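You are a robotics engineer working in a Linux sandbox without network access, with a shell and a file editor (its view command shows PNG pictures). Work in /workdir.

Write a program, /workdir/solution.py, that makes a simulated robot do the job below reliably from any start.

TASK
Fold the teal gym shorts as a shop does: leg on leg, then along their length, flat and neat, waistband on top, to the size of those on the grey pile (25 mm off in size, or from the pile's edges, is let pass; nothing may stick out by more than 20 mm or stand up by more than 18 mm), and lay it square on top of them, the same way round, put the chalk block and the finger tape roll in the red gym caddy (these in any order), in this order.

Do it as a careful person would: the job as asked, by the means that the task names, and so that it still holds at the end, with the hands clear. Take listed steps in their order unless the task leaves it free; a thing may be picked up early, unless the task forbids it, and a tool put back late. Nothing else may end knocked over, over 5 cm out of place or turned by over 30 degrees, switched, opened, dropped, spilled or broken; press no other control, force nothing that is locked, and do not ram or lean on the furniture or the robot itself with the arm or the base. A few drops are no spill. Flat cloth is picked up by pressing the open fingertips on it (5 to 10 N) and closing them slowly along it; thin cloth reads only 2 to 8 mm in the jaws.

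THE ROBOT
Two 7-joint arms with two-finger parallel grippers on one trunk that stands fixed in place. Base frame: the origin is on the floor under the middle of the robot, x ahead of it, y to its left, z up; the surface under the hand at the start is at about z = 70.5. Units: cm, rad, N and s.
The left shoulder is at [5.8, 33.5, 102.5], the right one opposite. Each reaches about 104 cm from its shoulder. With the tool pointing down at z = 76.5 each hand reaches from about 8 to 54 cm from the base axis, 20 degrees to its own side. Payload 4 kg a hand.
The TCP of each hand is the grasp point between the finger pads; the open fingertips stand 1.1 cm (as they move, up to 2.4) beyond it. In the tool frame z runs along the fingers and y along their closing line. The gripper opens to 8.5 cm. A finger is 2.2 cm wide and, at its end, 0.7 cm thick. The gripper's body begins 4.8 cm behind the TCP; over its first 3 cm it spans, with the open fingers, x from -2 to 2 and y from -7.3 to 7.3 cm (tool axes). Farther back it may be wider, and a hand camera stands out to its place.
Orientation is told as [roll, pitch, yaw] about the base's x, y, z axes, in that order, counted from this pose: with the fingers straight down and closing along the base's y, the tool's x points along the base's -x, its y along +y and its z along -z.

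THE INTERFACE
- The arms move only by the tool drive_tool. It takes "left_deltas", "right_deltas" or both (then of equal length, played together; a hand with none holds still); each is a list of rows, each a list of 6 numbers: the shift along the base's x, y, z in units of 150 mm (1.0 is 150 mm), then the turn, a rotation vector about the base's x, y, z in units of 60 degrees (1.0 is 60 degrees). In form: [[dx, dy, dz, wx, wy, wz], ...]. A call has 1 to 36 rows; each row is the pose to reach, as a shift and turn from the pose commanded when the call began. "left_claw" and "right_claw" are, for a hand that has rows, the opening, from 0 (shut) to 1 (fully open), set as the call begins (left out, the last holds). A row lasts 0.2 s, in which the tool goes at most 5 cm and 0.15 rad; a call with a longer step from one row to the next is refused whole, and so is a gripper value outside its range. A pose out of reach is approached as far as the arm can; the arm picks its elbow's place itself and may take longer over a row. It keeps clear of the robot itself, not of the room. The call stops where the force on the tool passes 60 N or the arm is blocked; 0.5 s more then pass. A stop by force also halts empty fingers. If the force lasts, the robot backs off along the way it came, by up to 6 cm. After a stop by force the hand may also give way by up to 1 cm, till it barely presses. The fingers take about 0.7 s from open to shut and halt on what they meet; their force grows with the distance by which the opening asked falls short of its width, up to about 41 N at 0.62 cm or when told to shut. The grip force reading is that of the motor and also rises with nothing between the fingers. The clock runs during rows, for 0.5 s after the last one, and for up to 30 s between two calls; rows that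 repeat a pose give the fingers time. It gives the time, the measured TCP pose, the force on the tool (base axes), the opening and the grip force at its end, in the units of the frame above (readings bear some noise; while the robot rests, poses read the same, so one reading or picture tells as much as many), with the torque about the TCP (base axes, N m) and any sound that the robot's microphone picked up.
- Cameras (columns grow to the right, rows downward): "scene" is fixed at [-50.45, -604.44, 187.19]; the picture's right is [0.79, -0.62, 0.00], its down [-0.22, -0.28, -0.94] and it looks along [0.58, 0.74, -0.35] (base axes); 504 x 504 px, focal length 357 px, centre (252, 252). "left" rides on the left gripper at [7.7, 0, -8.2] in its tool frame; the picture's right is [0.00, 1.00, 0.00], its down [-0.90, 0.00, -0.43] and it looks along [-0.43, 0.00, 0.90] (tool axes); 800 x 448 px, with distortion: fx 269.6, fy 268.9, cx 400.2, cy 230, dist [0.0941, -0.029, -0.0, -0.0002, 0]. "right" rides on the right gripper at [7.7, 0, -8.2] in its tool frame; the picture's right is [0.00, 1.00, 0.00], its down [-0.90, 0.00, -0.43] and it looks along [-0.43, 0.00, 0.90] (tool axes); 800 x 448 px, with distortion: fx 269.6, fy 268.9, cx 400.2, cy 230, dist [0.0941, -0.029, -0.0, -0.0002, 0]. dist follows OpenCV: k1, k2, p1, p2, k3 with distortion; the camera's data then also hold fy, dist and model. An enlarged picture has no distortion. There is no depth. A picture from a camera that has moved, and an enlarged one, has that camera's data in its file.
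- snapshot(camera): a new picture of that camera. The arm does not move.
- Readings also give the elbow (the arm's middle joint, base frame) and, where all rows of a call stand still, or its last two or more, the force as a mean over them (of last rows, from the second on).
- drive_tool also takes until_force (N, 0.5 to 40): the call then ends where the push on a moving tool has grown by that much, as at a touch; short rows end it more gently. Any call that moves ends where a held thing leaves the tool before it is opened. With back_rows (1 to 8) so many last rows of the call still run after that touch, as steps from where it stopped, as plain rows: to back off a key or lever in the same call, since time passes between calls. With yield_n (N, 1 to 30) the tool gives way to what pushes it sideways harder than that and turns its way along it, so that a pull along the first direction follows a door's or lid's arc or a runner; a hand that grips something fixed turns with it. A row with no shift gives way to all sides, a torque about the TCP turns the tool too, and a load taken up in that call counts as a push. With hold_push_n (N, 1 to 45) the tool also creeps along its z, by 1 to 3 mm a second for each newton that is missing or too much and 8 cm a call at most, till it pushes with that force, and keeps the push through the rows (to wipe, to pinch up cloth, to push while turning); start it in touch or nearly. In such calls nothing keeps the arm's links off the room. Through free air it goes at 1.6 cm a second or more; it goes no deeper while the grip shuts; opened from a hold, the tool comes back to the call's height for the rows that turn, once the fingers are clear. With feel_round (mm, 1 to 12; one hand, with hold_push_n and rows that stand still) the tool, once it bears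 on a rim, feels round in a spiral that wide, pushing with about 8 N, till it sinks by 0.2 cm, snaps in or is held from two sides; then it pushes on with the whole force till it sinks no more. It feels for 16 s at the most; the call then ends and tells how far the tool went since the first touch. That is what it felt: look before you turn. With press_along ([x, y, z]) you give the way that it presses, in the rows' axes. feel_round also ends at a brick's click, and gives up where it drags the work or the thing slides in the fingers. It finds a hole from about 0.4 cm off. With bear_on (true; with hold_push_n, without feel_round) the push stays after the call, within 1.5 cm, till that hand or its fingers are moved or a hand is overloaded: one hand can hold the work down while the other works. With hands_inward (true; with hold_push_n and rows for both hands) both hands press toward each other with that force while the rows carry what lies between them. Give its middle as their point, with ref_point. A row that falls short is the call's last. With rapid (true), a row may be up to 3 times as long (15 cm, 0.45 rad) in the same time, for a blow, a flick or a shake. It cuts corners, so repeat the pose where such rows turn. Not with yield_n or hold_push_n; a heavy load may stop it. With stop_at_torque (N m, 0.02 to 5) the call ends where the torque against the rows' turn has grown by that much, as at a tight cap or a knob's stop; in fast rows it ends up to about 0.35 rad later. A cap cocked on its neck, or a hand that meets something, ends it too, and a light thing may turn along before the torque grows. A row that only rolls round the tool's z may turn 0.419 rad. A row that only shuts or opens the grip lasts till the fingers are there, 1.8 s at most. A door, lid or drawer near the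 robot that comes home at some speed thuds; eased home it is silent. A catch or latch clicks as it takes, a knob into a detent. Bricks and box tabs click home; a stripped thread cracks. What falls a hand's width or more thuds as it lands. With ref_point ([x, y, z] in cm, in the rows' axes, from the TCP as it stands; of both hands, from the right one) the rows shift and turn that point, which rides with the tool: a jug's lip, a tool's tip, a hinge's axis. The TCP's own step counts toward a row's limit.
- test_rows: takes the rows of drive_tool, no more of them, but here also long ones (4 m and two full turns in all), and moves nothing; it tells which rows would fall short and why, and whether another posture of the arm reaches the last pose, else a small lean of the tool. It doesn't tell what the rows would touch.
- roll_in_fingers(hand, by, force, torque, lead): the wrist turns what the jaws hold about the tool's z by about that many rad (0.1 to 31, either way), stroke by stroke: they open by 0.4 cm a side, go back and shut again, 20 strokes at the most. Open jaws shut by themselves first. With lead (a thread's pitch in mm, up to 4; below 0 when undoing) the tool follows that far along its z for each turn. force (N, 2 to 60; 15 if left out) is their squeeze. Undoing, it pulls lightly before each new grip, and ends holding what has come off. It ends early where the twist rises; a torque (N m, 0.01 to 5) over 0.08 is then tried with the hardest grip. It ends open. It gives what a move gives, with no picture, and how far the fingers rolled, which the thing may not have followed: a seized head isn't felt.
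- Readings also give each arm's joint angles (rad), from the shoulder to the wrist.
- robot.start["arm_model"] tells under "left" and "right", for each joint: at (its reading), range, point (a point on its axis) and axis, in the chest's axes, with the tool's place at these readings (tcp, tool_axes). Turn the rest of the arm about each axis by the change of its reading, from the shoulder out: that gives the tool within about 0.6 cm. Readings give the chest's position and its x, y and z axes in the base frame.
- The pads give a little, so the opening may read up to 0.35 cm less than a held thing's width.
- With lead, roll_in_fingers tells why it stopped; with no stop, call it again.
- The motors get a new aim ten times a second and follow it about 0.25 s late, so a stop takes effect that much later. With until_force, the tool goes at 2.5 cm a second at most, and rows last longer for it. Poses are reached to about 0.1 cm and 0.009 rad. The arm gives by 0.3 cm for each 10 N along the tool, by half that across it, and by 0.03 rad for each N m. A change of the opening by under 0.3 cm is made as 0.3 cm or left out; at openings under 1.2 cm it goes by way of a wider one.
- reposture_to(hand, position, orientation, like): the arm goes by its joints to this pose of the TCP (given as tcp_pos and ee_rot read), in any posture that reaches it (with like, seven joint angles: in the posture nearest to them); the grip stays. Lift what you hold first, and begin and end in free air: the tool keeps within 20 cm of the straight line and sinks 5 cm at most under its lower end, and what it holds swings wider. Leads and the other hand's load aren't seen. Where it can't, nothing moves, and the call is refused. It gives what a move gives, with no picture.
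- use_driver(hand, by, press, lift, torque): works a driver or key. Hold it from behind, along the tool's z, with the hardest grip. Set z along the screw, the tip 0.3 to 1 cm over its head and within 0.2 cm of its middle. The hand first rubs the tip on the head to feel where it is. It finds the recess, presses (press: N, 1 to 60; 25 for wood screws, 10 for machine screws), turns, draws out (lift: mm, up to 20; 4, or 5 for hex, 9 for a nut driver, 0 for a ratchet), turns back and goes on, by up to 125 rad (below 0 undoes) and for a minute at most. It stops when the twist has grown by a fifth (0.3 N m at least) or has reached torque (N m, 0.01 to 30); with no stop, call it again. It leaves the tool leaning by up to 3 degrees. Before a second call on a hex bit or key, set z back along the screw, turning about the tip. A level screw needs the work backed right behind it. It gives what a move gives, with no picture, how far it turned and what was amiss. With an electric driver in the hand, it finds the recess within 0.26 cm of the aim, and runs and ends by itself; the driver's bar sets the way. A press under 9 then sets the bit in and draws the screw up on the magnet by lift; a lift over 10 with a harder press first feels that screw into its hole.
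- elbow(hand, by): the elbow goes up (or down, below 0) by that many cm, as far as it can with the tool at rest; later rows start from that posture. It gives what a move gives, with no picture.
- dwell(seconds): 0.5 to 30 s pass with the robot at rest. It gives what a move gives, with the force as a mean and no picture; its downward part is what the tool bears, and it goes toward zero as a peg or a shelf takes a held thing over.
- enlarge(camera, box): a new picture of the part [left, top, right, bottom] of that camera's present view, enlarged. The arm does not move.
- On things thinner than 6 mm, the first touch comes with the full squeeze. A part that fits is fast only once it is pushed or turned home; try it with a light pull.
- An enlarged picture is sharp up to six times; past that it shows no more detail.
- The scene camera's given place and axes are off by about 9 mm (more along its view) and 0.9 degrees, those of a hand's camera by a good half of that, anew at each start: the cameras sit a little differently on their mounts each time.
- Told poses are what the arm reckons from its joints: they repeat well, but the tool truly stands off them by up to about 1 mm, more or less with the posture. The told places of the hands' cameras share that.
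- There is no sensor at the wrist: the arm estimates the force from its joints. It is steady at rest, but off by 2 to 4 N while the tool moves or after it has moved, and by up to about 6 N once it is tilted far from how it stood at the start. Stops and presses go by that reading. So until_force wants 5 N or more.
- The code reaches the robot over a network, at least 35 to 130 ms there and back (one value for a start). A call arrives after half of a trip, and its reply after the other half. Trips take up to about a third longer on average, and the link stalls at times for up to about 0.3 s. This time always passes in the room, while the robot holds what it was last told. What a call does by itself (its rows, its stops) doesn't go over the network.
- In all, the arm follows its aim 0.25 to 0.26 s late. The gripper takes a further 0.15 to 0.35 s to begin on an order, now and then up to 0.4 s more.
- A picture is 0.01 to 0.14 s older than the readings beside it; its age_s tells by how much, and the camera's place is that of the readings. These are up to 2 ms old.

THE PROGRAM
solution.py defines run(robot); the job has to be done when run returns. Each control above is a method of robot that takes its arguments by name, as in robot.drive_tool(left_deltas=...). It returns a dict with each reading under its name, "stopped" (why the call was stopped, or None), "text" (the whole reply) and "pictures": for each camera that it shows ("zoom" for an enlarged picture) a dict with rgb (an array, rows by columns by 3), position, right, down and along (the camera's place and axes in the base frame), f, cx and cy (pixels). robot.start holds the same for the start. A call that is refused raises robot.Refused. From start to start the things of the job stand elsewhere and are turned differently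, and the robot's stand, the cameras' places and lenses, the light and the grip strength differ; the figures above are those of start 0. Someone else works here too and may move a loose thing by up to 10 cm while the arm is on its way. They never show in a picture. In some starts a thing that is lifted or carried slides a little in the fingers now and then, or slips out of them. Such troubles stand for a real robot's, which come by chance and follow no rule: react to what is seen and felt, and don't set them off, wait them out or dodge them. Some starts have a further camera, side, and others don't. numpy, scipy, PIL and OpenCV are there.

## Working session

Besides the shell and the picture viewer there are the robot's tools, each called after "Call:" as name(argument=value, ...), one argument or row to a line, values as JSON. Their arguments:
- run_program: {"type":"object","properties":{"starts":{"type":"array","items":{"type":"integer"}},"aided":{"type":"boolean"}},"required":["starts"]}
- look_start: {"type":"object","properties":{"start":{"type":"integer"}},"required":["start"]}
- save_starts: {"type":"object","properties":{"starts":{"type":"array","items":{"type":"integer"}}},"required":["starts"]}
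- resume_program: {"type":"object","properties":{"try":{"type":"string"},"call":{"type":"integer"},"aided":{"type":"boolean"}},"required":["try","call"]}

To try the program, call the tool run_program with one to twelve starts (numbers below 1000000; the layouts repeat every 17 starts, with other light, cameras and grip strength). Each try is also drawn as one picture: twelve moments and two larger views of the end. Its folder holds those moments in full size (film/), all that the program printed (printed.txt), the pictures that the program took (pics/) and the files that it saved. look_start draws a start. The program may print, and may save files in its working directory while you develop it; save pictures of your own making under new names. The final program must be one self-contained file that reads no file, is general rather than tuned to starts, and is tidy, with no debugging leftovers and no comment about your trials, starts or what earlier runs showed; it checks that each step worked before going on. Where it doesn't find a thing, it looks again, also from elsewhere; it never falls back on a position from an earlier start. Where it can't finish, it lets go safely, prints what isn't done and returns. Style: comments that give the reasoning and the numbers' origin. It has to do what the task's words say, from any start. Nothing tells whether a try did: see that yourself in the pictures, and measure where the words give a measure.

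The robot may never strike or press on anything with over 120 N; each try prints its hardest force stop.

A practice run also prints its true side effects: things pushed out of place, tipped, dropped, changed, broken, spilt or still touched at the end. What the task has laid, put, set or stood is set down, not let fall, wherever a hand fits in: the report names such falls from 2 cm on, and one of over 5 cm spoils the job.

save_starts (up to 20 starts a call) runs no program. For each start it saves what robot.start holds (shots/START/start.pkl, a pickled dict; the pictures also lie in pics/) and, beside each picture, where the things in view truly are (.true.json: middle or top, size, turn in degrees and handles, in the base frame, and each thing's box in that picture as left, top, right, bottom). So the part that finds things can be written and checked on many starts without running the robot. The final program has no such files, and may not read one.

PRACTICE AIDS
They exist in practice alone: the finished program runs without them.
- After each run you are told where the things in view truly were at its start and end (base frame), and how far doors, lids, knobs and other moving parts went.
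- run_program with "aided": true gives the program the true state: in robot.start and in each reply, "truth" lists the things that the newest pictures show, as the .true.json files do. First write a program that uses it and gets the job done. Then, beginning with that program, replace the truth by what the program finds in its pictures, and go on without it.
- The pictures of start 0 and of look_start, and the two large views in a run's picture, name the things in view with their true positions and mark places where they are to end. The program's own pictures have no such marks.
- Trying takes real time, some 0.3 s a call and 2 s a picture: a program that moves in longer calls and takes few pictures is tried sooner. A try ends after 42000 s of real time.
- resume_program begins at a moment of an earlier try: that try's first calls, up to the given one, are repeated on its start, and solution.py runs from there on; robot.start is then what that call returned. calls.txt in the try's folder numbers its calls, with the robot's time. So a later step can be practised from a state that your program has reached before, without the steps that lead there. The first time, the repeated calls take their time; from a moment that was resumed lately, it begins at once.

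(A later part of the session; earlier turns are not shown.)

View /workdir/tmp/ov0.png

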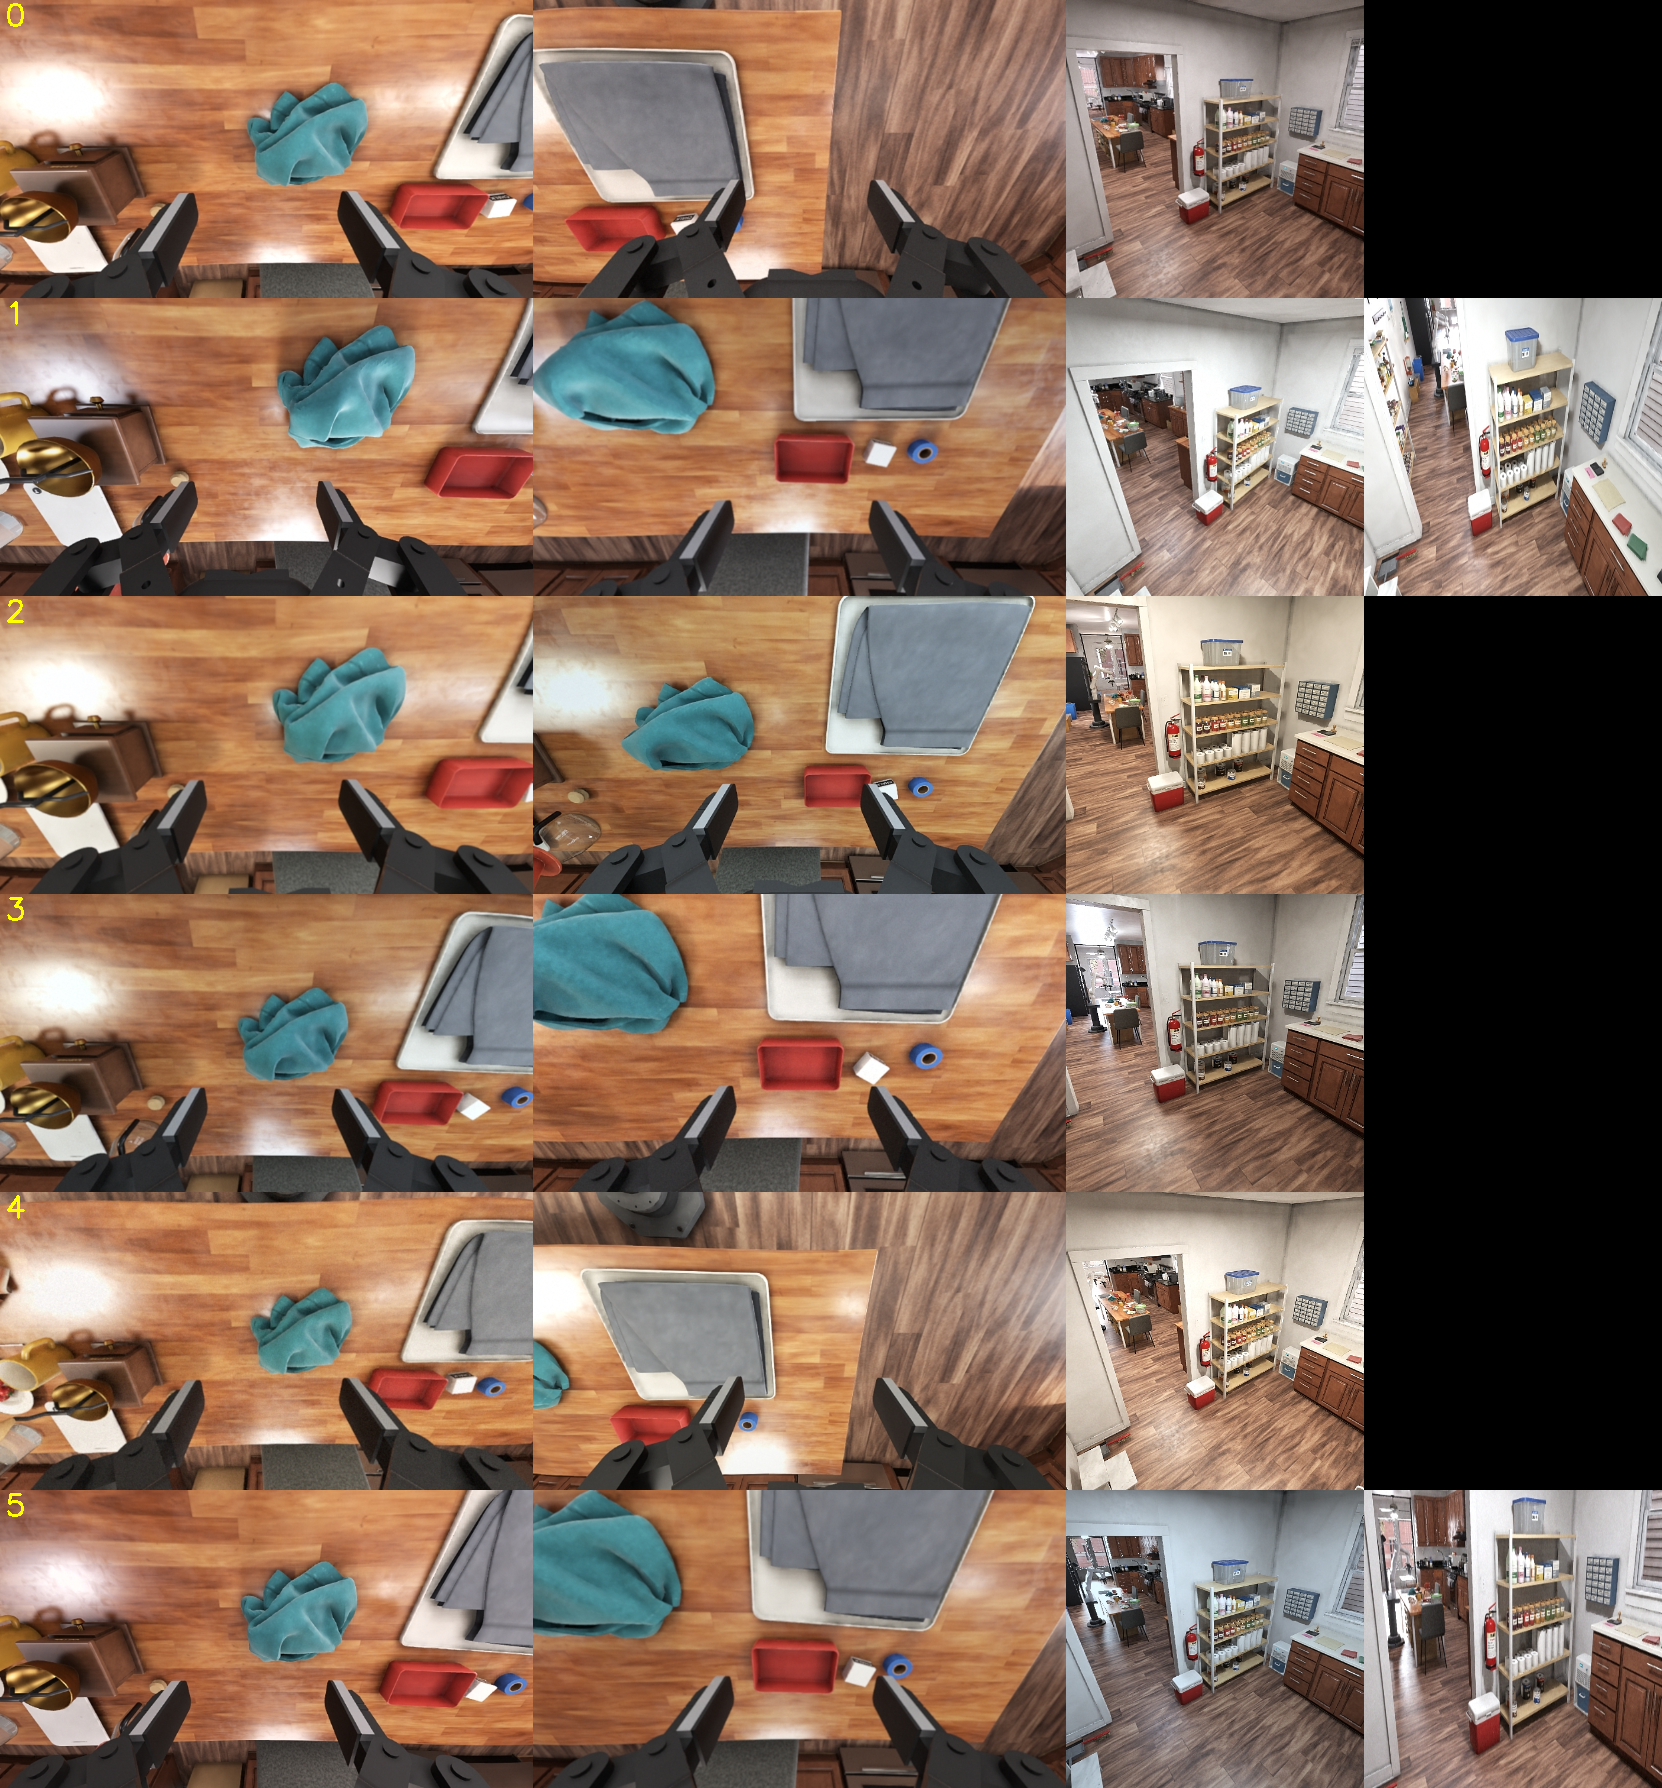

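View /workdir/tmp/ov1.png

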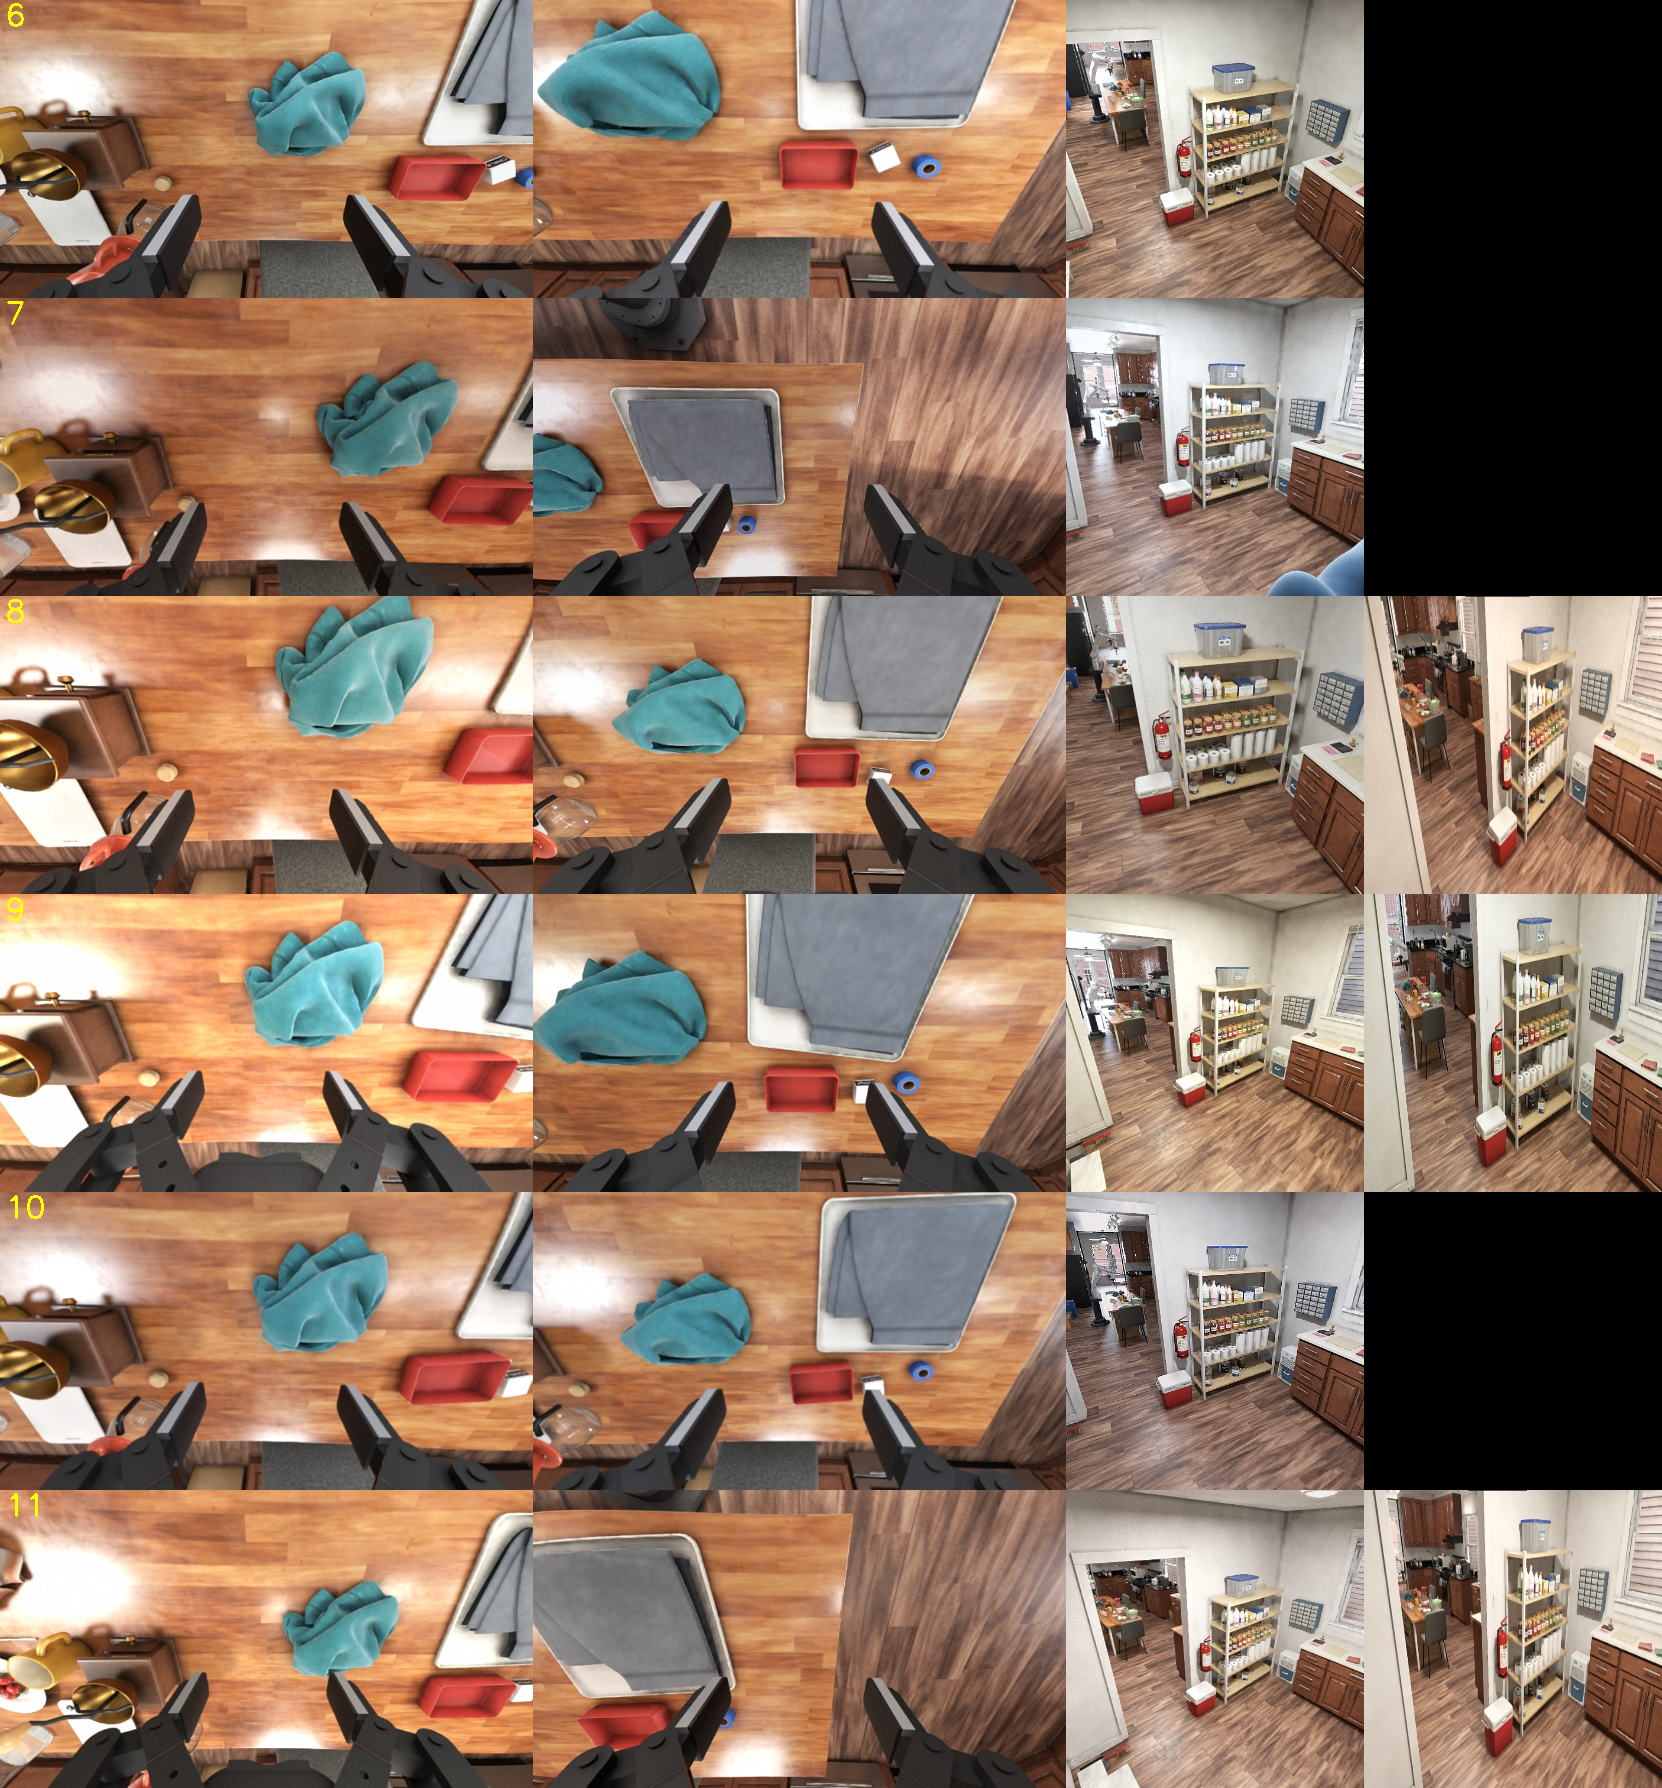

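View /workdir/tmp/ov2.png

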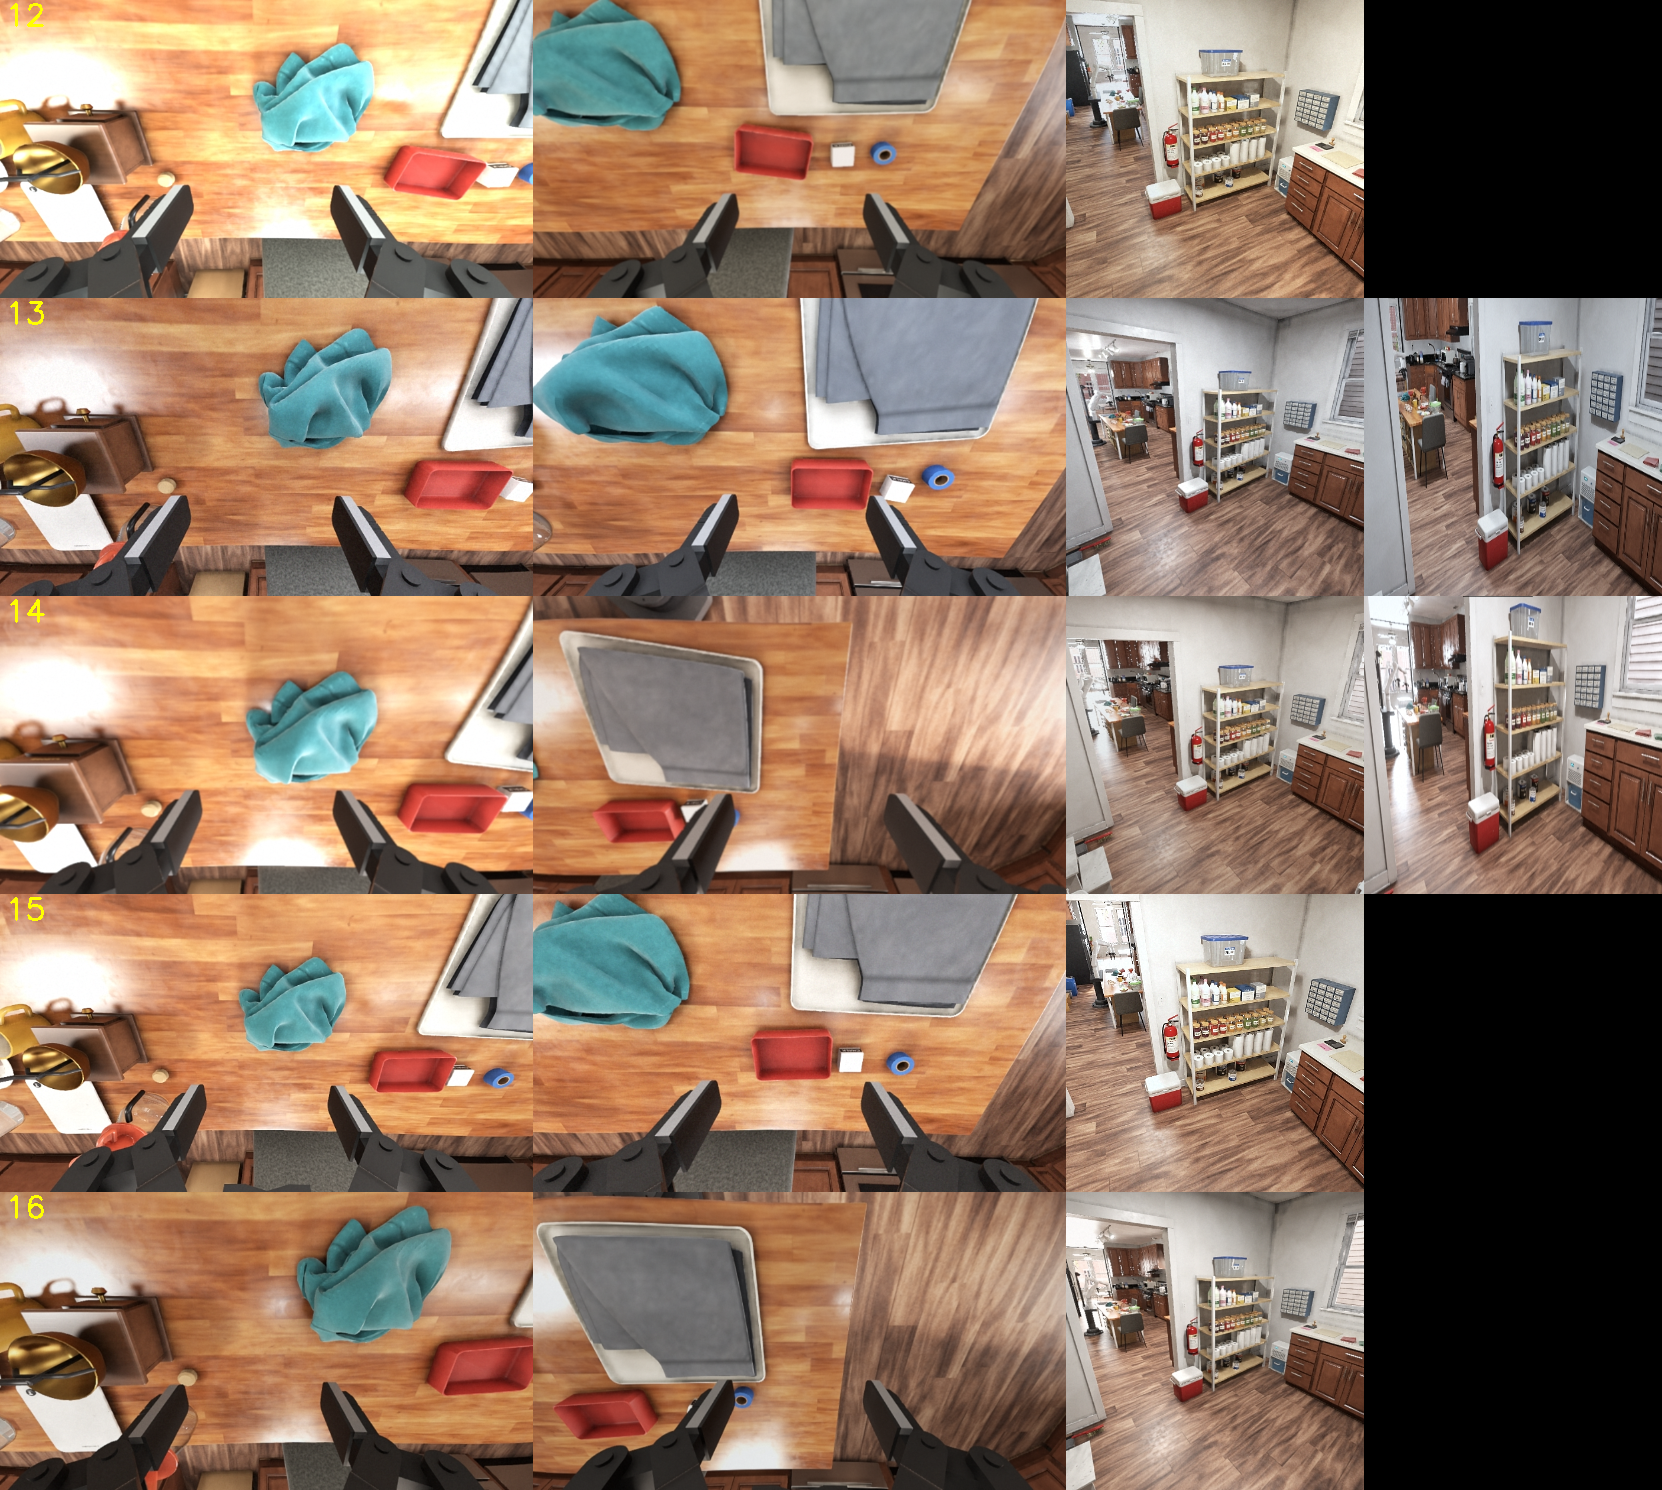

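```bash
cd /workdir; python3 - <<'E'
import pickle, numpy as np, json,glob
for i in range(17):
    s=pickle.load(open(f'shots/{i}/start.pkl','rb'))
    th={}
    for f in glob.glob(f'shots/{i}/pics/*.true.json'):
        for k,t in enumerate(json.load(open(f))['things']):
            th[(t['name'],str(t.get('centre')))]=t
    print('==',i,s['left_tcp_pos'],s['right_tcp_pos'],s['chest position'],s['left_ee_rot'],s['right_ee_rot'])
    for t in th.values():
        t.pop('box',None); t.pop('corners',None); t.pop('tilt',None)
        print('   ',*t.values())
E
```

```text
== 0 [43.75, 61.52, 98.1] [48.27, -24.92, 101.42] [-0.01, 0.0, 102.46] [0.0, 0.0, 0.0] [0.0, 0.0, 0.0]
    teal gym shorts [55.5, -17.3, 74.0] 82.7 [[60.4, -18.4, 70.6], [59.9, -6.6, 70.6], [48.8, -5.4, 71.0], [46.5, -20.2, 70.7]] 0.18 [53.4, -9.6, 70.6]
    chalk block [73.6, 32.1, 72.0] [5.0, 5.0, 3.0] -81.0 [70.5, 73.5]
    red gym caddy [73.2, 16.5, 70.9] [16.2, 10.2] -90.0
    finger tape roll [73.0, 43.3, 71.7] [5.0, 5.0, 2.5] -83.0 [70.5, 73.0]
    folded gym shorts [49.6, 31.5, 73.3] [31.7, 27.8, 1.6] -88.0 [72.5, 74.1]
    folded gym shorts [48.8, 31.3, 71.7] [31.7, 27.8, 1.6] -91.0 [70.6, 72.7]
    linen tray [49.9, 32.1, 71.1] [35.0, 32.0, 1.2] -90.0 [70.5, 71.7]
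== 1 [51.12, 18.41, 102.51] [47.39, -26.59, 100.3] [0.0, 0.02, 102.49] [0.0, -0.002, 0.0] [0.0, 0.0, 0.0]
    teal gym shorts [45.5, -12.3, 74.0] 82.7 [[50.4, -13.4, 70.6], [49.9, -1.6, 70.6], [38.8, -0.4, 71.0], [36.5, -15.2, 70.7]] 0.18 [43.4, -4.6, 70.6]
    chalk block [61.1, 36.4, 72.0] [5.0, 5.0, 3.0] -104.0 [70.5, 73.5]
    red gym caddy [62.3, 21.2, 70.9] [16.2, 10.2] -92.0
    finger tape roll [60.8, 46.0, 71.7] [5.0, 5.0, 2.5] -97.0 [70.5, 73.0]
    gym caddy [62.3, 21.2, 72.7] [17.0, 11.0, 4.5] -92.0 [70.5, 75.0]
    folded gym shorts [37.2, 34.0, 73.3] [31.7, 27.8, 1.6] -89.0 [72.5, 74.1]
    folded gym shorts [36.4, 33.8, 71.7] [31.7, 27.8, 1.6] -91.0 [70.6, 72.7]
    linen tray [37.6, 34.5, 71.1] [35.0, 32.0, 1.2] -90.0 [70.5, 71.7]
    coffee mill crank [54.0, -63.7, 90.3] [[54.0, -65.5, 92.1]] turns [0.0, 0.0, -1.0] [54.0, -57.0, 87.5] 0.0 [0.0, 360.0]
    coffee pad [65.0, -47.5, 72.3] [3.9, 3.9, 1.2] 0.0 [71.7, 72.9]
    coffee mill [54.0, -57.0, 78.8] [14.0, 14.0, 16.6] -90.0 [70.5, 87.1]
    coffee pad [65.0, -47.5, 71.1] [3.9, 3.9, 1.2] 0.0 [70.5, 71.7]
    coffee mill drawer [51.8, -57.0, 73.7] [[45.9, -57.0, 74.2]] slides [-1.0, 0.0, 0.0] 0.0 [0.0, 7.5]
    coffee dripper [75.7, -52.8, 86.4] [14.3, 11.3, 8.6] 170.0 [82.1, 90.7] [[69.4, -51.7, 87.1]]
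== 2 [44.18, 12.63, 104.86] [48.42, -24.79, 100.37] [0.01, 0.01, 102.48] [0.0, 0.0, 0.0] [-0.002, -0.002, 0.002]
    teal gym shorts [50.5, -12.3, 74.0] 82.7 [[55.4, -13.4, 70.6], [54.9, -1.6, 70.6], [43.8, -0.4, 71.0], [41.5, -15.2, 70.7]] 0.18 [48.4, -4.6, 70.6]
    chalk block [68.6, 36.6, 72.0] [5.0, 5.0, 3.0] -72.0 [70.5, 73.5]
    red gym caddy [66.7, 22.4, 70.9] [16.2, 10.2] -89.0
    finger tape roll [67.3, 45.8, 71.7] [5.0, 5.0, 2.5] -69.0 [70.5, 73.0]
    folded gym shorts [41.0, 36.4, 73.3] [31.7, 27.8, 1.6] -90.0 [72.5, 74.1]
    gym caddy [66.7, 22.4, 72.7] [17.0, 11.0, 4.5] -89.0 [70.5, 75.0]
    coffee mill crank [59.0, -63.7, 90.3] [[59.0, -65.5, 92.1]] turns [0.0, 0.0, -1.0] [59.0, -57.0, 87.5] 0.0 [0.0, 360.0]
    coffee mill [59.0, -57.0, 78.8] [14.0, 14.0, 16.6] -90.0 [70.5, 87.1]
    linen tray [41.4, 37.0, 71.1] [35.0, 32.0, 1.2] -91.0 [70.5, 71.7]
    folded gym shorts [40.2, 36.3, 71.7] [31.7, 27.8, 1.6] -92.0 [70.6, 72.7]
    coffee pad [70.0, -47.5, 72.3] [3.9, 3.9, 1.2] 0.0 [71.7, 72.9]
    coffee mill drawer [56.8, -57.0, 73.7] [[50.9, -57.0, 74.2]] slides [-1.0, 0.0, 0.0] 0.0 [0.0, 7.5]
    coffee pad [70.0, -47.5, 71.1] [3.9, 3.9, 1.2] 0.0 [70.5, 71.7]
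== 3 [50.91, 36.63, 98.37] [37.57, -1.94, 103.16] [-0.0, -0.01, 102.46] [0.002, 0.0, 0.0] [0.002, -0.002, 0.002]
    teal gym shorts [45.5, 2.7, 74.0] 82.7 [[50.4, 1.6, 70.6], [49.9, 13.4, 70.6], [38.8, 14.6, 71.0], [36.5, -0.2, 70.7]] 0.18 [43.4, 10.4, 70.6]
    chalk block [64.7, 52.0, 72.0] [5.0, 5.0, 3.0] -122.0 [70.5, 73.5]
    red gym caddy [63.2, 36.5, 70.9] [16.2, 10.2] -90.0
    finger tape roll [61.6, 62.8, 71.7] [5.0, 5.0, 2.5] -107.0 [70.5, 73.0]
    gym caddy [63.2, 36.5, 72.7] [17.0, 11.0, 4.5] -90.0 [70.5, 75.0]
    folded gym shorts [37.8, 47.5, 73.3] [31.7, 27.8, 1.6] -90.0 [72.5, 74.1]
    folded gym shorts [37.0, 47.4, 71.7] [31.7, 27.8, 1.6] -93.0 [70.6, 72.7]
    linen tray [38.2, 48.0, 71.1] [35.0, 32.0, 1.2] -92.0 [70.5, 71.7]
== 4 [36.96, 68.81, 101.22] [44.92, -9.84, 107.22] [-0.01, -0.0, 102.48] [0.0, 0.002, 0.0] [0.002, 0.0, 0.0]
    teal gym shorts [55.5, -2.3, 74.0] 82.7 [[60.4, -3.4, 70.6], [59.9, 8.4, 70.6], [48.8, 9.6, 71.0], [46.5, -5.2, 70.7]] 0.18 [53.4, 5.4, 70.6]
    chalk block [70.7, 43.8, 72.0] [5.0, 5.0, 3.0] -81.0 [70.5, 73.5]
    red gym caddy [72.3, 28.6, 70.9] [16.2, 10.2] -93.0
    finger tape roll [72.4, 53.3, 71.7] [5.0, 5.0, 2.5] -79.0 [70.5, 73.0]
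    folded gym shorts [47.8, 43.5, 73.3] [31.7, 27.8, 1.6] -89.0 [72.5, 74.1]
    folded gym shorts [47.0, 43.2, 71.7] [31.7, 27.8, 1.6] -91.0 [70.6, 72.7]
    linen tray [48.2, 44.0, 71.1] [35.0, 32.0, 1.2] -90.0 [70.5, 71.7]
== 5 [53.71, 32.33, 97.79] [45.16, -8.66, 103.53] [-0.03, -0.01, 102.48] [0.002, -0.002, -0.004] [0.002, -0.002, 0.0]
    teal gym shorts [50.5, -2.3, 74.0] 82.7 [[55.4, -3.4, 70.6], [54.9, 8.4, 70.6], [43.8, 9.6, 71.0], [41.5, -5.2, 70.7]] 0.18 [48.4, 5.4, 70.6]
    chalk block [69.8, 45.3, 72.0] [5.0, 5.0, 3.0] -108.0 [70.5, 73.5]
    red gym caddy [67.9, 31.3, 70.9] [16.2, 10.2] -92.0
    finger tape roll [68.5, 53.5, 71.7] [5.0, 5.0, 2.5] -92.0 [70.5, 73.0]
    folded gym shorts [42.7, 41.4, 73.3] [31.7, 27.8, 1.6] -93.0 [72.5, 74.1]
    gym caddy [67.9, 31.3, 72.7] [17.0, 11.0, 4.5] -92.0 [70.5, 75.0]
    folded gym shorts [41.8, 41.8, 71.7] [31.7, 27.8, 1.6] -96.0 [70.6, 72.7]
    linen tray [43.1, 41.9, 71.1] [35.0, 32.0, 1.2] -95.0 [70.5, 71.7]
== 6 [49.42, 22.6, 102.69] [43.68, -14.43, 105.58] [0.0, 0.01, 102.49] [0.0, 0.0, 0.0] [0.002, -0.002, 0.002]
    teal gym shorts [45.5, -7.3, 74.0] 82.7 [[50.4, -8.4, 70.6], [49.9, 3.4, 70.6], [38.8, 4.6, 71.0], [36.5, -10.2, 70.7]] 0.18 [43.4, 0.4, 70.6]
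    chalk block [60.4, 41.7, 72.0] [5.0, 5.0, 3.0] -59.0 [70.5, 73.5]
    red gym caddy [62.3, 26.5, 70.9] [16.2, 10.2] -90.0
    finger tape roll [62.9, 51.8, 71.7] [5.0, 5.0, 2.5] -82.0 [70.5, 73.0]
    gym caddy [62.3, 26.5, 72.7] [17.0, 11.0, 4.5] -90.0 [70.5, 75.0]
    folded gym shorts [37.4, 38.7, 73.3] [31.7, 27.8, 1.6] -88.0 [72.5, 74.1]
    folded gym shorts [36.6, 38.5, 71.7] [31.7, 27.8, 1.6] -90.0 [70.6, 72.7]
    linen tray [37.8, 39.2, 71.1] [35.0, 32.0, 1.2] -89.0 [70.5, 71.7]
== 7 [36.27, 69.12, 104.61] [51.64, -17.08, 100.13] [0.01, -0.0, 102.48] [0.001, 0.0, -0.004] [0.0, 0.0, -0.002]
    teal gym shorts [55.2, 4.5, 74.0] 82.7 [[60.0, 3.5, 70.6], [59.3, 15.2, 70.6], [48.2, 16.2, 71.0], [46.2, 1.4, 70.7]] 0.18 [52.9, 12.1, 70.6]
    chalk block [71.1, 45.6, 72.0] [5.0, 5.0, 3.0] -78.0 [70.5, 73.5]
    red gym caddy [72.8, 31.7, 70.9] [16.2, 10.2] -92.0
    finger tape roll [72.6, 53.3, 71.7] [5.0, 5.0, 2.5] -94.0 [70.5, 73.0]
    folded gym shorts [48.9, 46.7, 73.3] [31.7, 27.8, 1.6] -88.0 [72.5, 74.1]
    coffee mill crank [64.0, -53.7, 90.3] [[64.0, -55.5, 92.1]] turns [0.0, 0.0, -1.0] [64.0, -47.0, 87.5] 0.0 [0.0, 360.0]
    coffee mill [64.0, -47.0, 78.8] [14.0, 14.0, 16.6] -90.0 [70.5, 87.1]
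    folded gym shorts [48.1, 46.5, 71.7] [31.7, 27.8, 1.6] -91.0 [70.6, 72.7]
    coffee mill drawer [61.8, -47.0, 73.7] [[55.9, -47.0, 74.2]] slides [-1.0, 0.0, 0.0] 0.0 [0.0, 7.5]
    coffee pad [75.0, -37.5, 72.3] [3.9, 3.9, 1.2] 0.0 [71.7, 72.9]
    linen tray [49.2, 47.2, 71.1] [35.0, 32.0, 1.2] -89.0 [70.5, 71.7]
    coffee pad [75.0, -37.5, 71.1] [3.9, 3.9, 1.2] 0.0 [70.5, 71.7]
== 8 [41.38, 19.99, 107.77] [50.15, -20.86, 98.77] [0.01, 0.01, 102.46] [0.001, 0.002, 0.002] [-0.002, 0.0, 0.0]
    teal gym shorts [45.5, -7.3, 74.0] 82.7 [[50.4, -8.4, 70.6], [49.9, 3.4, 70.6], [38.8, 4.6, 71.0], [36.5, -10.2, 70.7]] 0.18 [43.4, 0.4, 70.6]
    chalk block [64.3, 42.4, 72.0] [5.0, 5.0, 3.0] -98.0 [70.5, 73.5]
    red gym caddy [60.3, 27.0, 70.9] [16.2, 10.2] -89.0
    finger tape roll [61.5, 53.6, 71.7] [5.0, 5.0, 2.5] -105.0 [70.5, 73.0]
    coffee pad [65.0, -42.5, 72.3] [3.9, 3.9, 1.2] 0.0 [71.7, 72.9]
    coffee pad [65.0, -42.5, 71.1] [3.9, 3.9, 1.2] 0.0 [70.5, 71.7]
    coffee mill [54.0, -52.0, 78.8] [14.0, 14.0, 16.6] -90.0 [70.5, 87.1]
    coffee mill crank [54.0, -58.7, 90.3] [[54.0, -60.5, 92.1]] turns [0.0, 0.0, -1.0] [54.0, -52.0, 87.5] 0.0 [0.0, 360.0]
    coffee mill drawer [51.8, -52.0, 73.7] [[45.9, -52.0, 74.2]] slides [-1.0, 0.0, 0.0] 0.0 [0.0, 7.5]
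    coffee dripper [75.7, -47.8, 86.4] [14.3, 11.3, 8.6] 170.0 [82.1, 90.7] [[69.4, -46.7, 87.1]]
    folded gym shorts [36.2, 38.8, 73.3] [31.7, 27.8, 1.6] -91.0 [72.5, 74.1]
    gym caddy [60.3, 27.0, 72.7] [17.0, 11.0, 4.5] -89.0 [70.5, 75.0]
    folded gym shorts [35.4, 38.7, 71.7] [31.7, 27.8, 1.6] -93.0 [70.6, 72.7]
    linen tray [36.6, 39.3, 71.1] [35.0, 32.0, 1.2] -92.0 [70.5, 71.7]
    coffee carafe [75.4, -47.7, 76.3] [15.7, 12.0, 11.6] 170.0 [70.5, 82.1] [[68.4, -46.5, 77.0]]
== 9 [47.58, 26.27, 100.3] [52.29, -14.86, 98.66] [-0.01, 0.0, 102.48] [0.0, 0.0, 0.0] [0.0, 0.0, 0.0]
    teal gym shorts [50.5, -7.3, 74.0] 82.7 [[55.4, -8.4, 70.6], [54.9, 3.4, 70.6], [43.8, 4.6, 71.0], [41.5, -10.2, 70.7]] 0.18 [48.4, 0.4, 70.6]
    chalk block [69.2, 42.3, 72.0] [5.0, 5.0, 3.0] -85.0 [70.5, 73.5]
    red gym caddy [68.2, 26.5, 70.9] [16.2, 10.2] -90.0
    finger tape roll [66.4, 51.6, 71.7] [5.0, 5.0, 2.5] -90.0 [70.5, 73.0]
    folded gym shorts [42.7, 33.2, 73.3] [31.7, 27.8, 1.6] -96.0 [72.5, 74.1]
    folded gym shorts [42.0, 33.9, 71.7] [31.7, 27.8, 1.6] -98.0 [70.6, 72.7]
    linen tray [43.1, 33.7, 71.1] [35.0, 32.0, 1.2] -97.0 [70.5, 71.7]
    gym caddy [68.2, 26.5, 72.7] [17.0, 11.0, 4.5] -90.0 [70.5, 75.0]
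    coffee pad [70.0, -42.5, 72.3] [3.9, 3.9, 1.2] 0.0 [71.7, 72.9]
    coffee pad [70.0, -42.5, 71.1] [3.9, 3.9, 1.2] 0.0 [70.5, 71.7]
    coffee mill [59.0, -52.0, 78.8] [14.0, 14.0, 16.6] -90.0 [70.5, 87.1]
    coffee mill drawer [56.8, -52.0, 73.7] [[50.9, -52.0, 74.2]] slides [-1.0, 0.0, 0.0] 0.0 [0.0, 7.5]
== 10 [43.92, 13.55, 106.87] [50.38, -20.38, 100.6] [0.01, 0.01, 102.46] [0.0, -0.002, 0.0] [0.0, -0.002, 0.002]
    teal gym shorts [50.5, -12.3, 74.0] 82.7 [[55.4, -13.4, 70.6], [54.9, -1.6, 70.6], [43.8, -0.4, 71.0], [41.5, -15.2, 70.7]] 0.18 [48.4, -4.6, 70.6]
    chalk block [68.9, 34.5, 72.0] [5.0, 5.0, 3.0] -77.0 [70.5, 73.5]
    red gym caddy [67.3, 19.7, 70.9] [16.2, 10.2] -84.0
    finger tape roll [63.6, 46.2, 71.7] [5.0, 5.0, 2.5] -99.0 [70.5, 73.0]
    folded gym shorts [41.7, 34.9, 73.3] [31.7, 27.8, 1.6] -88.0 [72.5, 74.1]
    folded gym shorts [40.9, 34.7, 71.7] [31.7, 27.8, 1.6] -91.0 [70.6, 72.7]
    linen tray [42.0, 35.5, 71.1] [35.0, 32.0, 1.2] -90.0 [70.5, 71.7]
    gym caddy [67.3, 19.7, 72.7] [17.0, 11.0, 4.5] -84.0 [70.5, 75.0]
    coffee pad [70.0, -47.5, 72.3] [3.9, 3.9, 1.2] 0.0 [71.7, 72.9]
    coffee pad [70.0, -47.5, 71.1] [3.9, 3.9, 1.2] 0.0 [70.5, 71.7]
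== 11 [41.45, 64.3, 97.77] [46.87, -27.53, 101.79] [0.01, -0.0, 102.47] [0.0, 0.0, 0.0] [0.0, -0.002, 0.0]
    teal gym shorts [55.5, -12.3, 74.0] 82.7 [[60.4, -13.4, 70.6], [59.9, -1.6, 70.6], [48.8, -0.4, 71.0], [46.5, -15.2, 70.7]] 0.18 [53.4, -4.6, 70.6]
    chalk block [71.3, 37.5, 72.0] [5.0, 5.0, 3.0] -87.0 [70.5, 73.5]
    red gym caddy [72.7, 23.0, 70.9] [16.2, 10.2] -87.0
    finger tape roll [71.8, 45.0, 71.7] [5.0, 5.0, 2.5] -99.0 [70.5, 73.0]
    folded gym shorts [47.8, 30.1, 73.3] [31.7, 27.8, 1.6] -85.0 [72.5, 74.1]
    coffee mill crank [64.0, -63.7, 90.3] [[64.0, -65.5, 92.1]] turns [0.0, 0.0, -1.0] [64.0, -57.0, 87.5] 0.0 [0.0, 360.0]
    folded gym shorts [47.0, 30.2, 71.7] [31.7, 27.8, 1.6] -88.0 [70.6, 72.7]
    coffee mill [64.0, -57.0, 78.8] [14.0, 14.0, 16.6] -90.0 [70.5, 87.1]
    coffee mill drawer [61.8, -57.0, 73.7] [[55.9, -57.0, 74.2]] slides [-1.0, 0.0, 0.0] 0.0 [0.0, 7.5]
    linen tray [48.1, 30.7, 71.1] [35.0, 32.0, 1.2] -87.0 [70.5, 71.7]
== 12 [51.57, 35.49, 102.72] [44.62, -11.07, 104.82] [-0.01, 0.0, 102.48] [0.0, 0.004, -0.002] [0.0, 0.0, 0.0]
    teal gym shorts [45.5, -2.3, 74.0] 82.7 [[50.4, -3.4, 70.6], [49.9, 8.4, 70.6], [38.8, 9.6, 71.0], [36.5, -5.2, 70.7]] 0.18 [43.4, 5.4, 70.6]
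    chalk block [62.7, 45.6, 72.0] [5.0, 5.0, 3.0] -86.0 [70.5, 73.5]
    red gym caddy [61.8, 29.2, 70.9] [16.2, 10.2] -99.0
    finger tape roll [62.4, 55.2, 71.7] [5.0, 5.0, 2.5] -89.0 [70.5, 73.0]
    gym caddy [61.8, 29.2, 72.7] [17.0, 11.0, 4.5] -99.0 [70.5, 75.0]
    folded gym shorts [36.7, 45.6, 73.3] [31.7, 27.8, 1.6] -89.0 [72.5, 74.1]
    folded gym shorts [35.9, 45.4, 71.7] [31.7, 27.8, 1.6] -91.0 [70.6, 72.7]
    linen tray [37.1, 46.2, 71.1] [35.0, 32.0, 1.2] -90.0 [70.5, 71.7]
== 13 [52.22, 15.05, 98.64] [49.43, -22.66, 102.66] [0.0, -0.01, 102.5] [0.002, 0.0, 0.002] [0.0, -0.002, 0.0]
    teal gym shorts [48.2, -12.4, 74.0] 82.7 [[53.1, -13.4, 70.6], [52.5, -1.7, 70.6], [41.4, -0.5, 71.0], [39.3, -15.4, 70.7]] 0.18 [46.1, -4.8, 70.6]
    chalk block [69.7, 37.2, 72.0] [5.0, 5.0, 3.0] -101.0 [70.5, 73.5]
    red gym caddy [68.2, 21.5, 70.9] [16.2, 10.2] -90.0
    finger tape roll [66.5, 45.4, 71.7] [5.0, 5.0, 2.5] -77.0 [70.5, 73.0]
    gym caddy [68.2, 21.5, 72.7] [17.0, 11.0, 4.5] -90.0 [70.5, 75.0]
    folded gym shorts [42.4, 32.3, 73.3] [31.7, 27.8, 1.6] -84.0 [72.5, 74.1]
    linen tray [42.8, 32.9, 71.1] [35.0, 32.0, 1.2] -85.0 [70.5, 71.7]
    folded gym shorts [41.8, 32.4, 71.7] [31.7, 27.8, 1.6] -87.0 [70.6, 72.7]
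    coffee mill crank [59.0, -63.7, 90.3] [[59.0, -65.5, 92.1]] turns [0.0, 0.0, -1.0] [59.0, -57.0, 87.5] 0.0 [0.0, 360.0]
    coffee pad [70.0, -47.5, 72.3] [3.9, 3.9, 1.2] 0.0 [71.7, 72.9]
    coffee mill [59.0, -57.0, 78.8] [14.0, 14.0, 16.6] -90.0 [70.5, 87.1]
== 14 [41.98, 63.75, 103.4] [50.61, -19.77, 98.37] [0.02, 0.0, 102.49] [0.002, 0.0, 0.0] [0.0, 0.0, 0.0]
    teal gym shorts [55.5, -12.3, 74.0] 82.7 [[60.4, -13.4, 70.6], [59.9, -1.6, 70.6], [48.8, -0.4, 71.0], [46.5, -15.2, 70.7]] 0.18 [53.4, -4.6, 70.6]
    chalk block [70.8, 35.3, 72.0] [5.0, 5.0, 3.0] -88.0 [70.5, 73.5]
    red gym caddy [73.2, 21.5, 70.9] [16.2, 10.2] -90.0
    finger tape roll [74.2, 43.3, 71.7] [5.0, 5.0, 2.5] -110.0 [70.5, 73.0]
    folded gym shorts [47.5, 36.2, 73.3] [31.7, 27.8, 1.6] -96.0 [72.5, 74.1]
    folded gym shorts [46.8, 36.9, 71.7] [31.7, 27.8, 1.6] -98.0 [70.6, 72.7]
    linen tray [48.0, 36.7, 71.1] [35.0, 32.0, 1.2] -97.0 [70.5, 71.7]
== 15 [49.71, 21.85, 101.47] [42.71, -17.06, 106.99] [0.01, 0.01, 102.47] [0.0, 0.0, -0.001] [0.002, 0.0, 0.0]
    teal gym shorts [45.5, -12.3, 74.0] 82.7 [[50.4, -13.4, 70.6], [49.9, -1.6, 70.6], [38.8, -0.4, 71.0], [36.5, -15.2, 70.7]] 0.18 [43.4, -4.6, 70.6]
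    chalk block [63.6, 34.4, 72.0] [5.0, 5.0, 3.0] -88.0 [70.5, 73.5]
    red gym caddy [62.0, 21.1, 70.9] [16.2, 10.2] -87.0
    finger tape roll [64.5, 46.3, 71.7] [5.0, 5.0, 2.5] -81.0 [70.5, 73.0]
    gym caddy [62.0, 21.1, 72.7] [17.0, 11.0, 4.5] -87.0 [70.5, 75.0]
    folded gym shorts [36.2, 38.2, 73.3] [31.7, 27.8, 1.6] -91.0 [72.5, 74.1]
    folded gym shorts [35.4, 38.2, 71.7] [31.7, 27.8, 1.6] -94.0 [70.6, 72.7]
    linen tray [36.6, 38.7, 71.1] [35.0, 32.0, 1.2] -93.0 [70.5, 71.7]
== 16 [39.18, 66.56, 99.69] [53.6, -25.52, 98.63] [0.01, 0.03, 102.49] [0.0, 0.0, 0.0] [0.0, 0.0, 0.0]
    teal gym shorts [50.5, -7.3, 74.0] 82.7 [[55.4, -8.4, 70.6], [54.9, 3.4, 70.6], [43.8, 4.6, 71.0], [41.5, -10.2, 70.7]] 0.18 [48.4, 0.4, 70.6]
    chalk block [67.6, 41.3, 72.0] [5.0, 5.0, 3.0] -112.0 [70.5, 73.5]
    red gym caddy [67.0, 20.7, 70.9] [16.2, 10.2] -85.0
    finger tape roll [63.2, 52.5, 71.7] [5.0, 5.0, 2.5] -94.0 [70.5, 73.0]
    coffee mill crank [59.0, -58.7, 90.3] [[59.0, -60.5, 92.1]] turns [0.0, 0.0, -1.0] [59.0, -52.0, 87.5] 0.0 [0.0, 360.0]
    coffee pad [70.0, -42.5, 72.3] [3.9, 3.9, 1.2] 0.0 [71.7, 72.9]
    coffee mill [59.0, -52.0, 78.8] [14.0, 14.0, 16.6] -90.0 [70.5, 87.1]
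    coffee pad [70.0, -42.5, 71.1] [3.9, 3.9, 1.2] 0.0 [70.5, 71.7]
    folded gym shorts [42.5, 40.3, 73.3] [31.7, 27.8, 1.6] -88.0 [72.5, 74.1]
    coffee mill drawer [56.8, -52.0, 73.7] [[50.9, -52.0, 74.2]] slides [-1.0, 0.0, 0.0] 0.0 [0.0, 7.5]
    folded gym shorts [41.7, 40.1, 71.7] [31.7, 27.8, 1.6] -91.0 [70.6, 72.7]
    coffee dripper [80.7, -47.8, 86.4] [14.3, 11.3, 8.6] 170.0 [82.1, 90.7] [[74.4, -46.7, 87.1]]
    linen tray [42.9, 40.9, 71.1] [35.0, 32.0, 1.2] -90.0 [70.5, 71.7]
    coffee carafe [80.4, -47.7, 76.3] [15.7, 12.0, 11.6] 170.0 [70.5, 82.1] [[73.4, -46.5, 77.0]]
```

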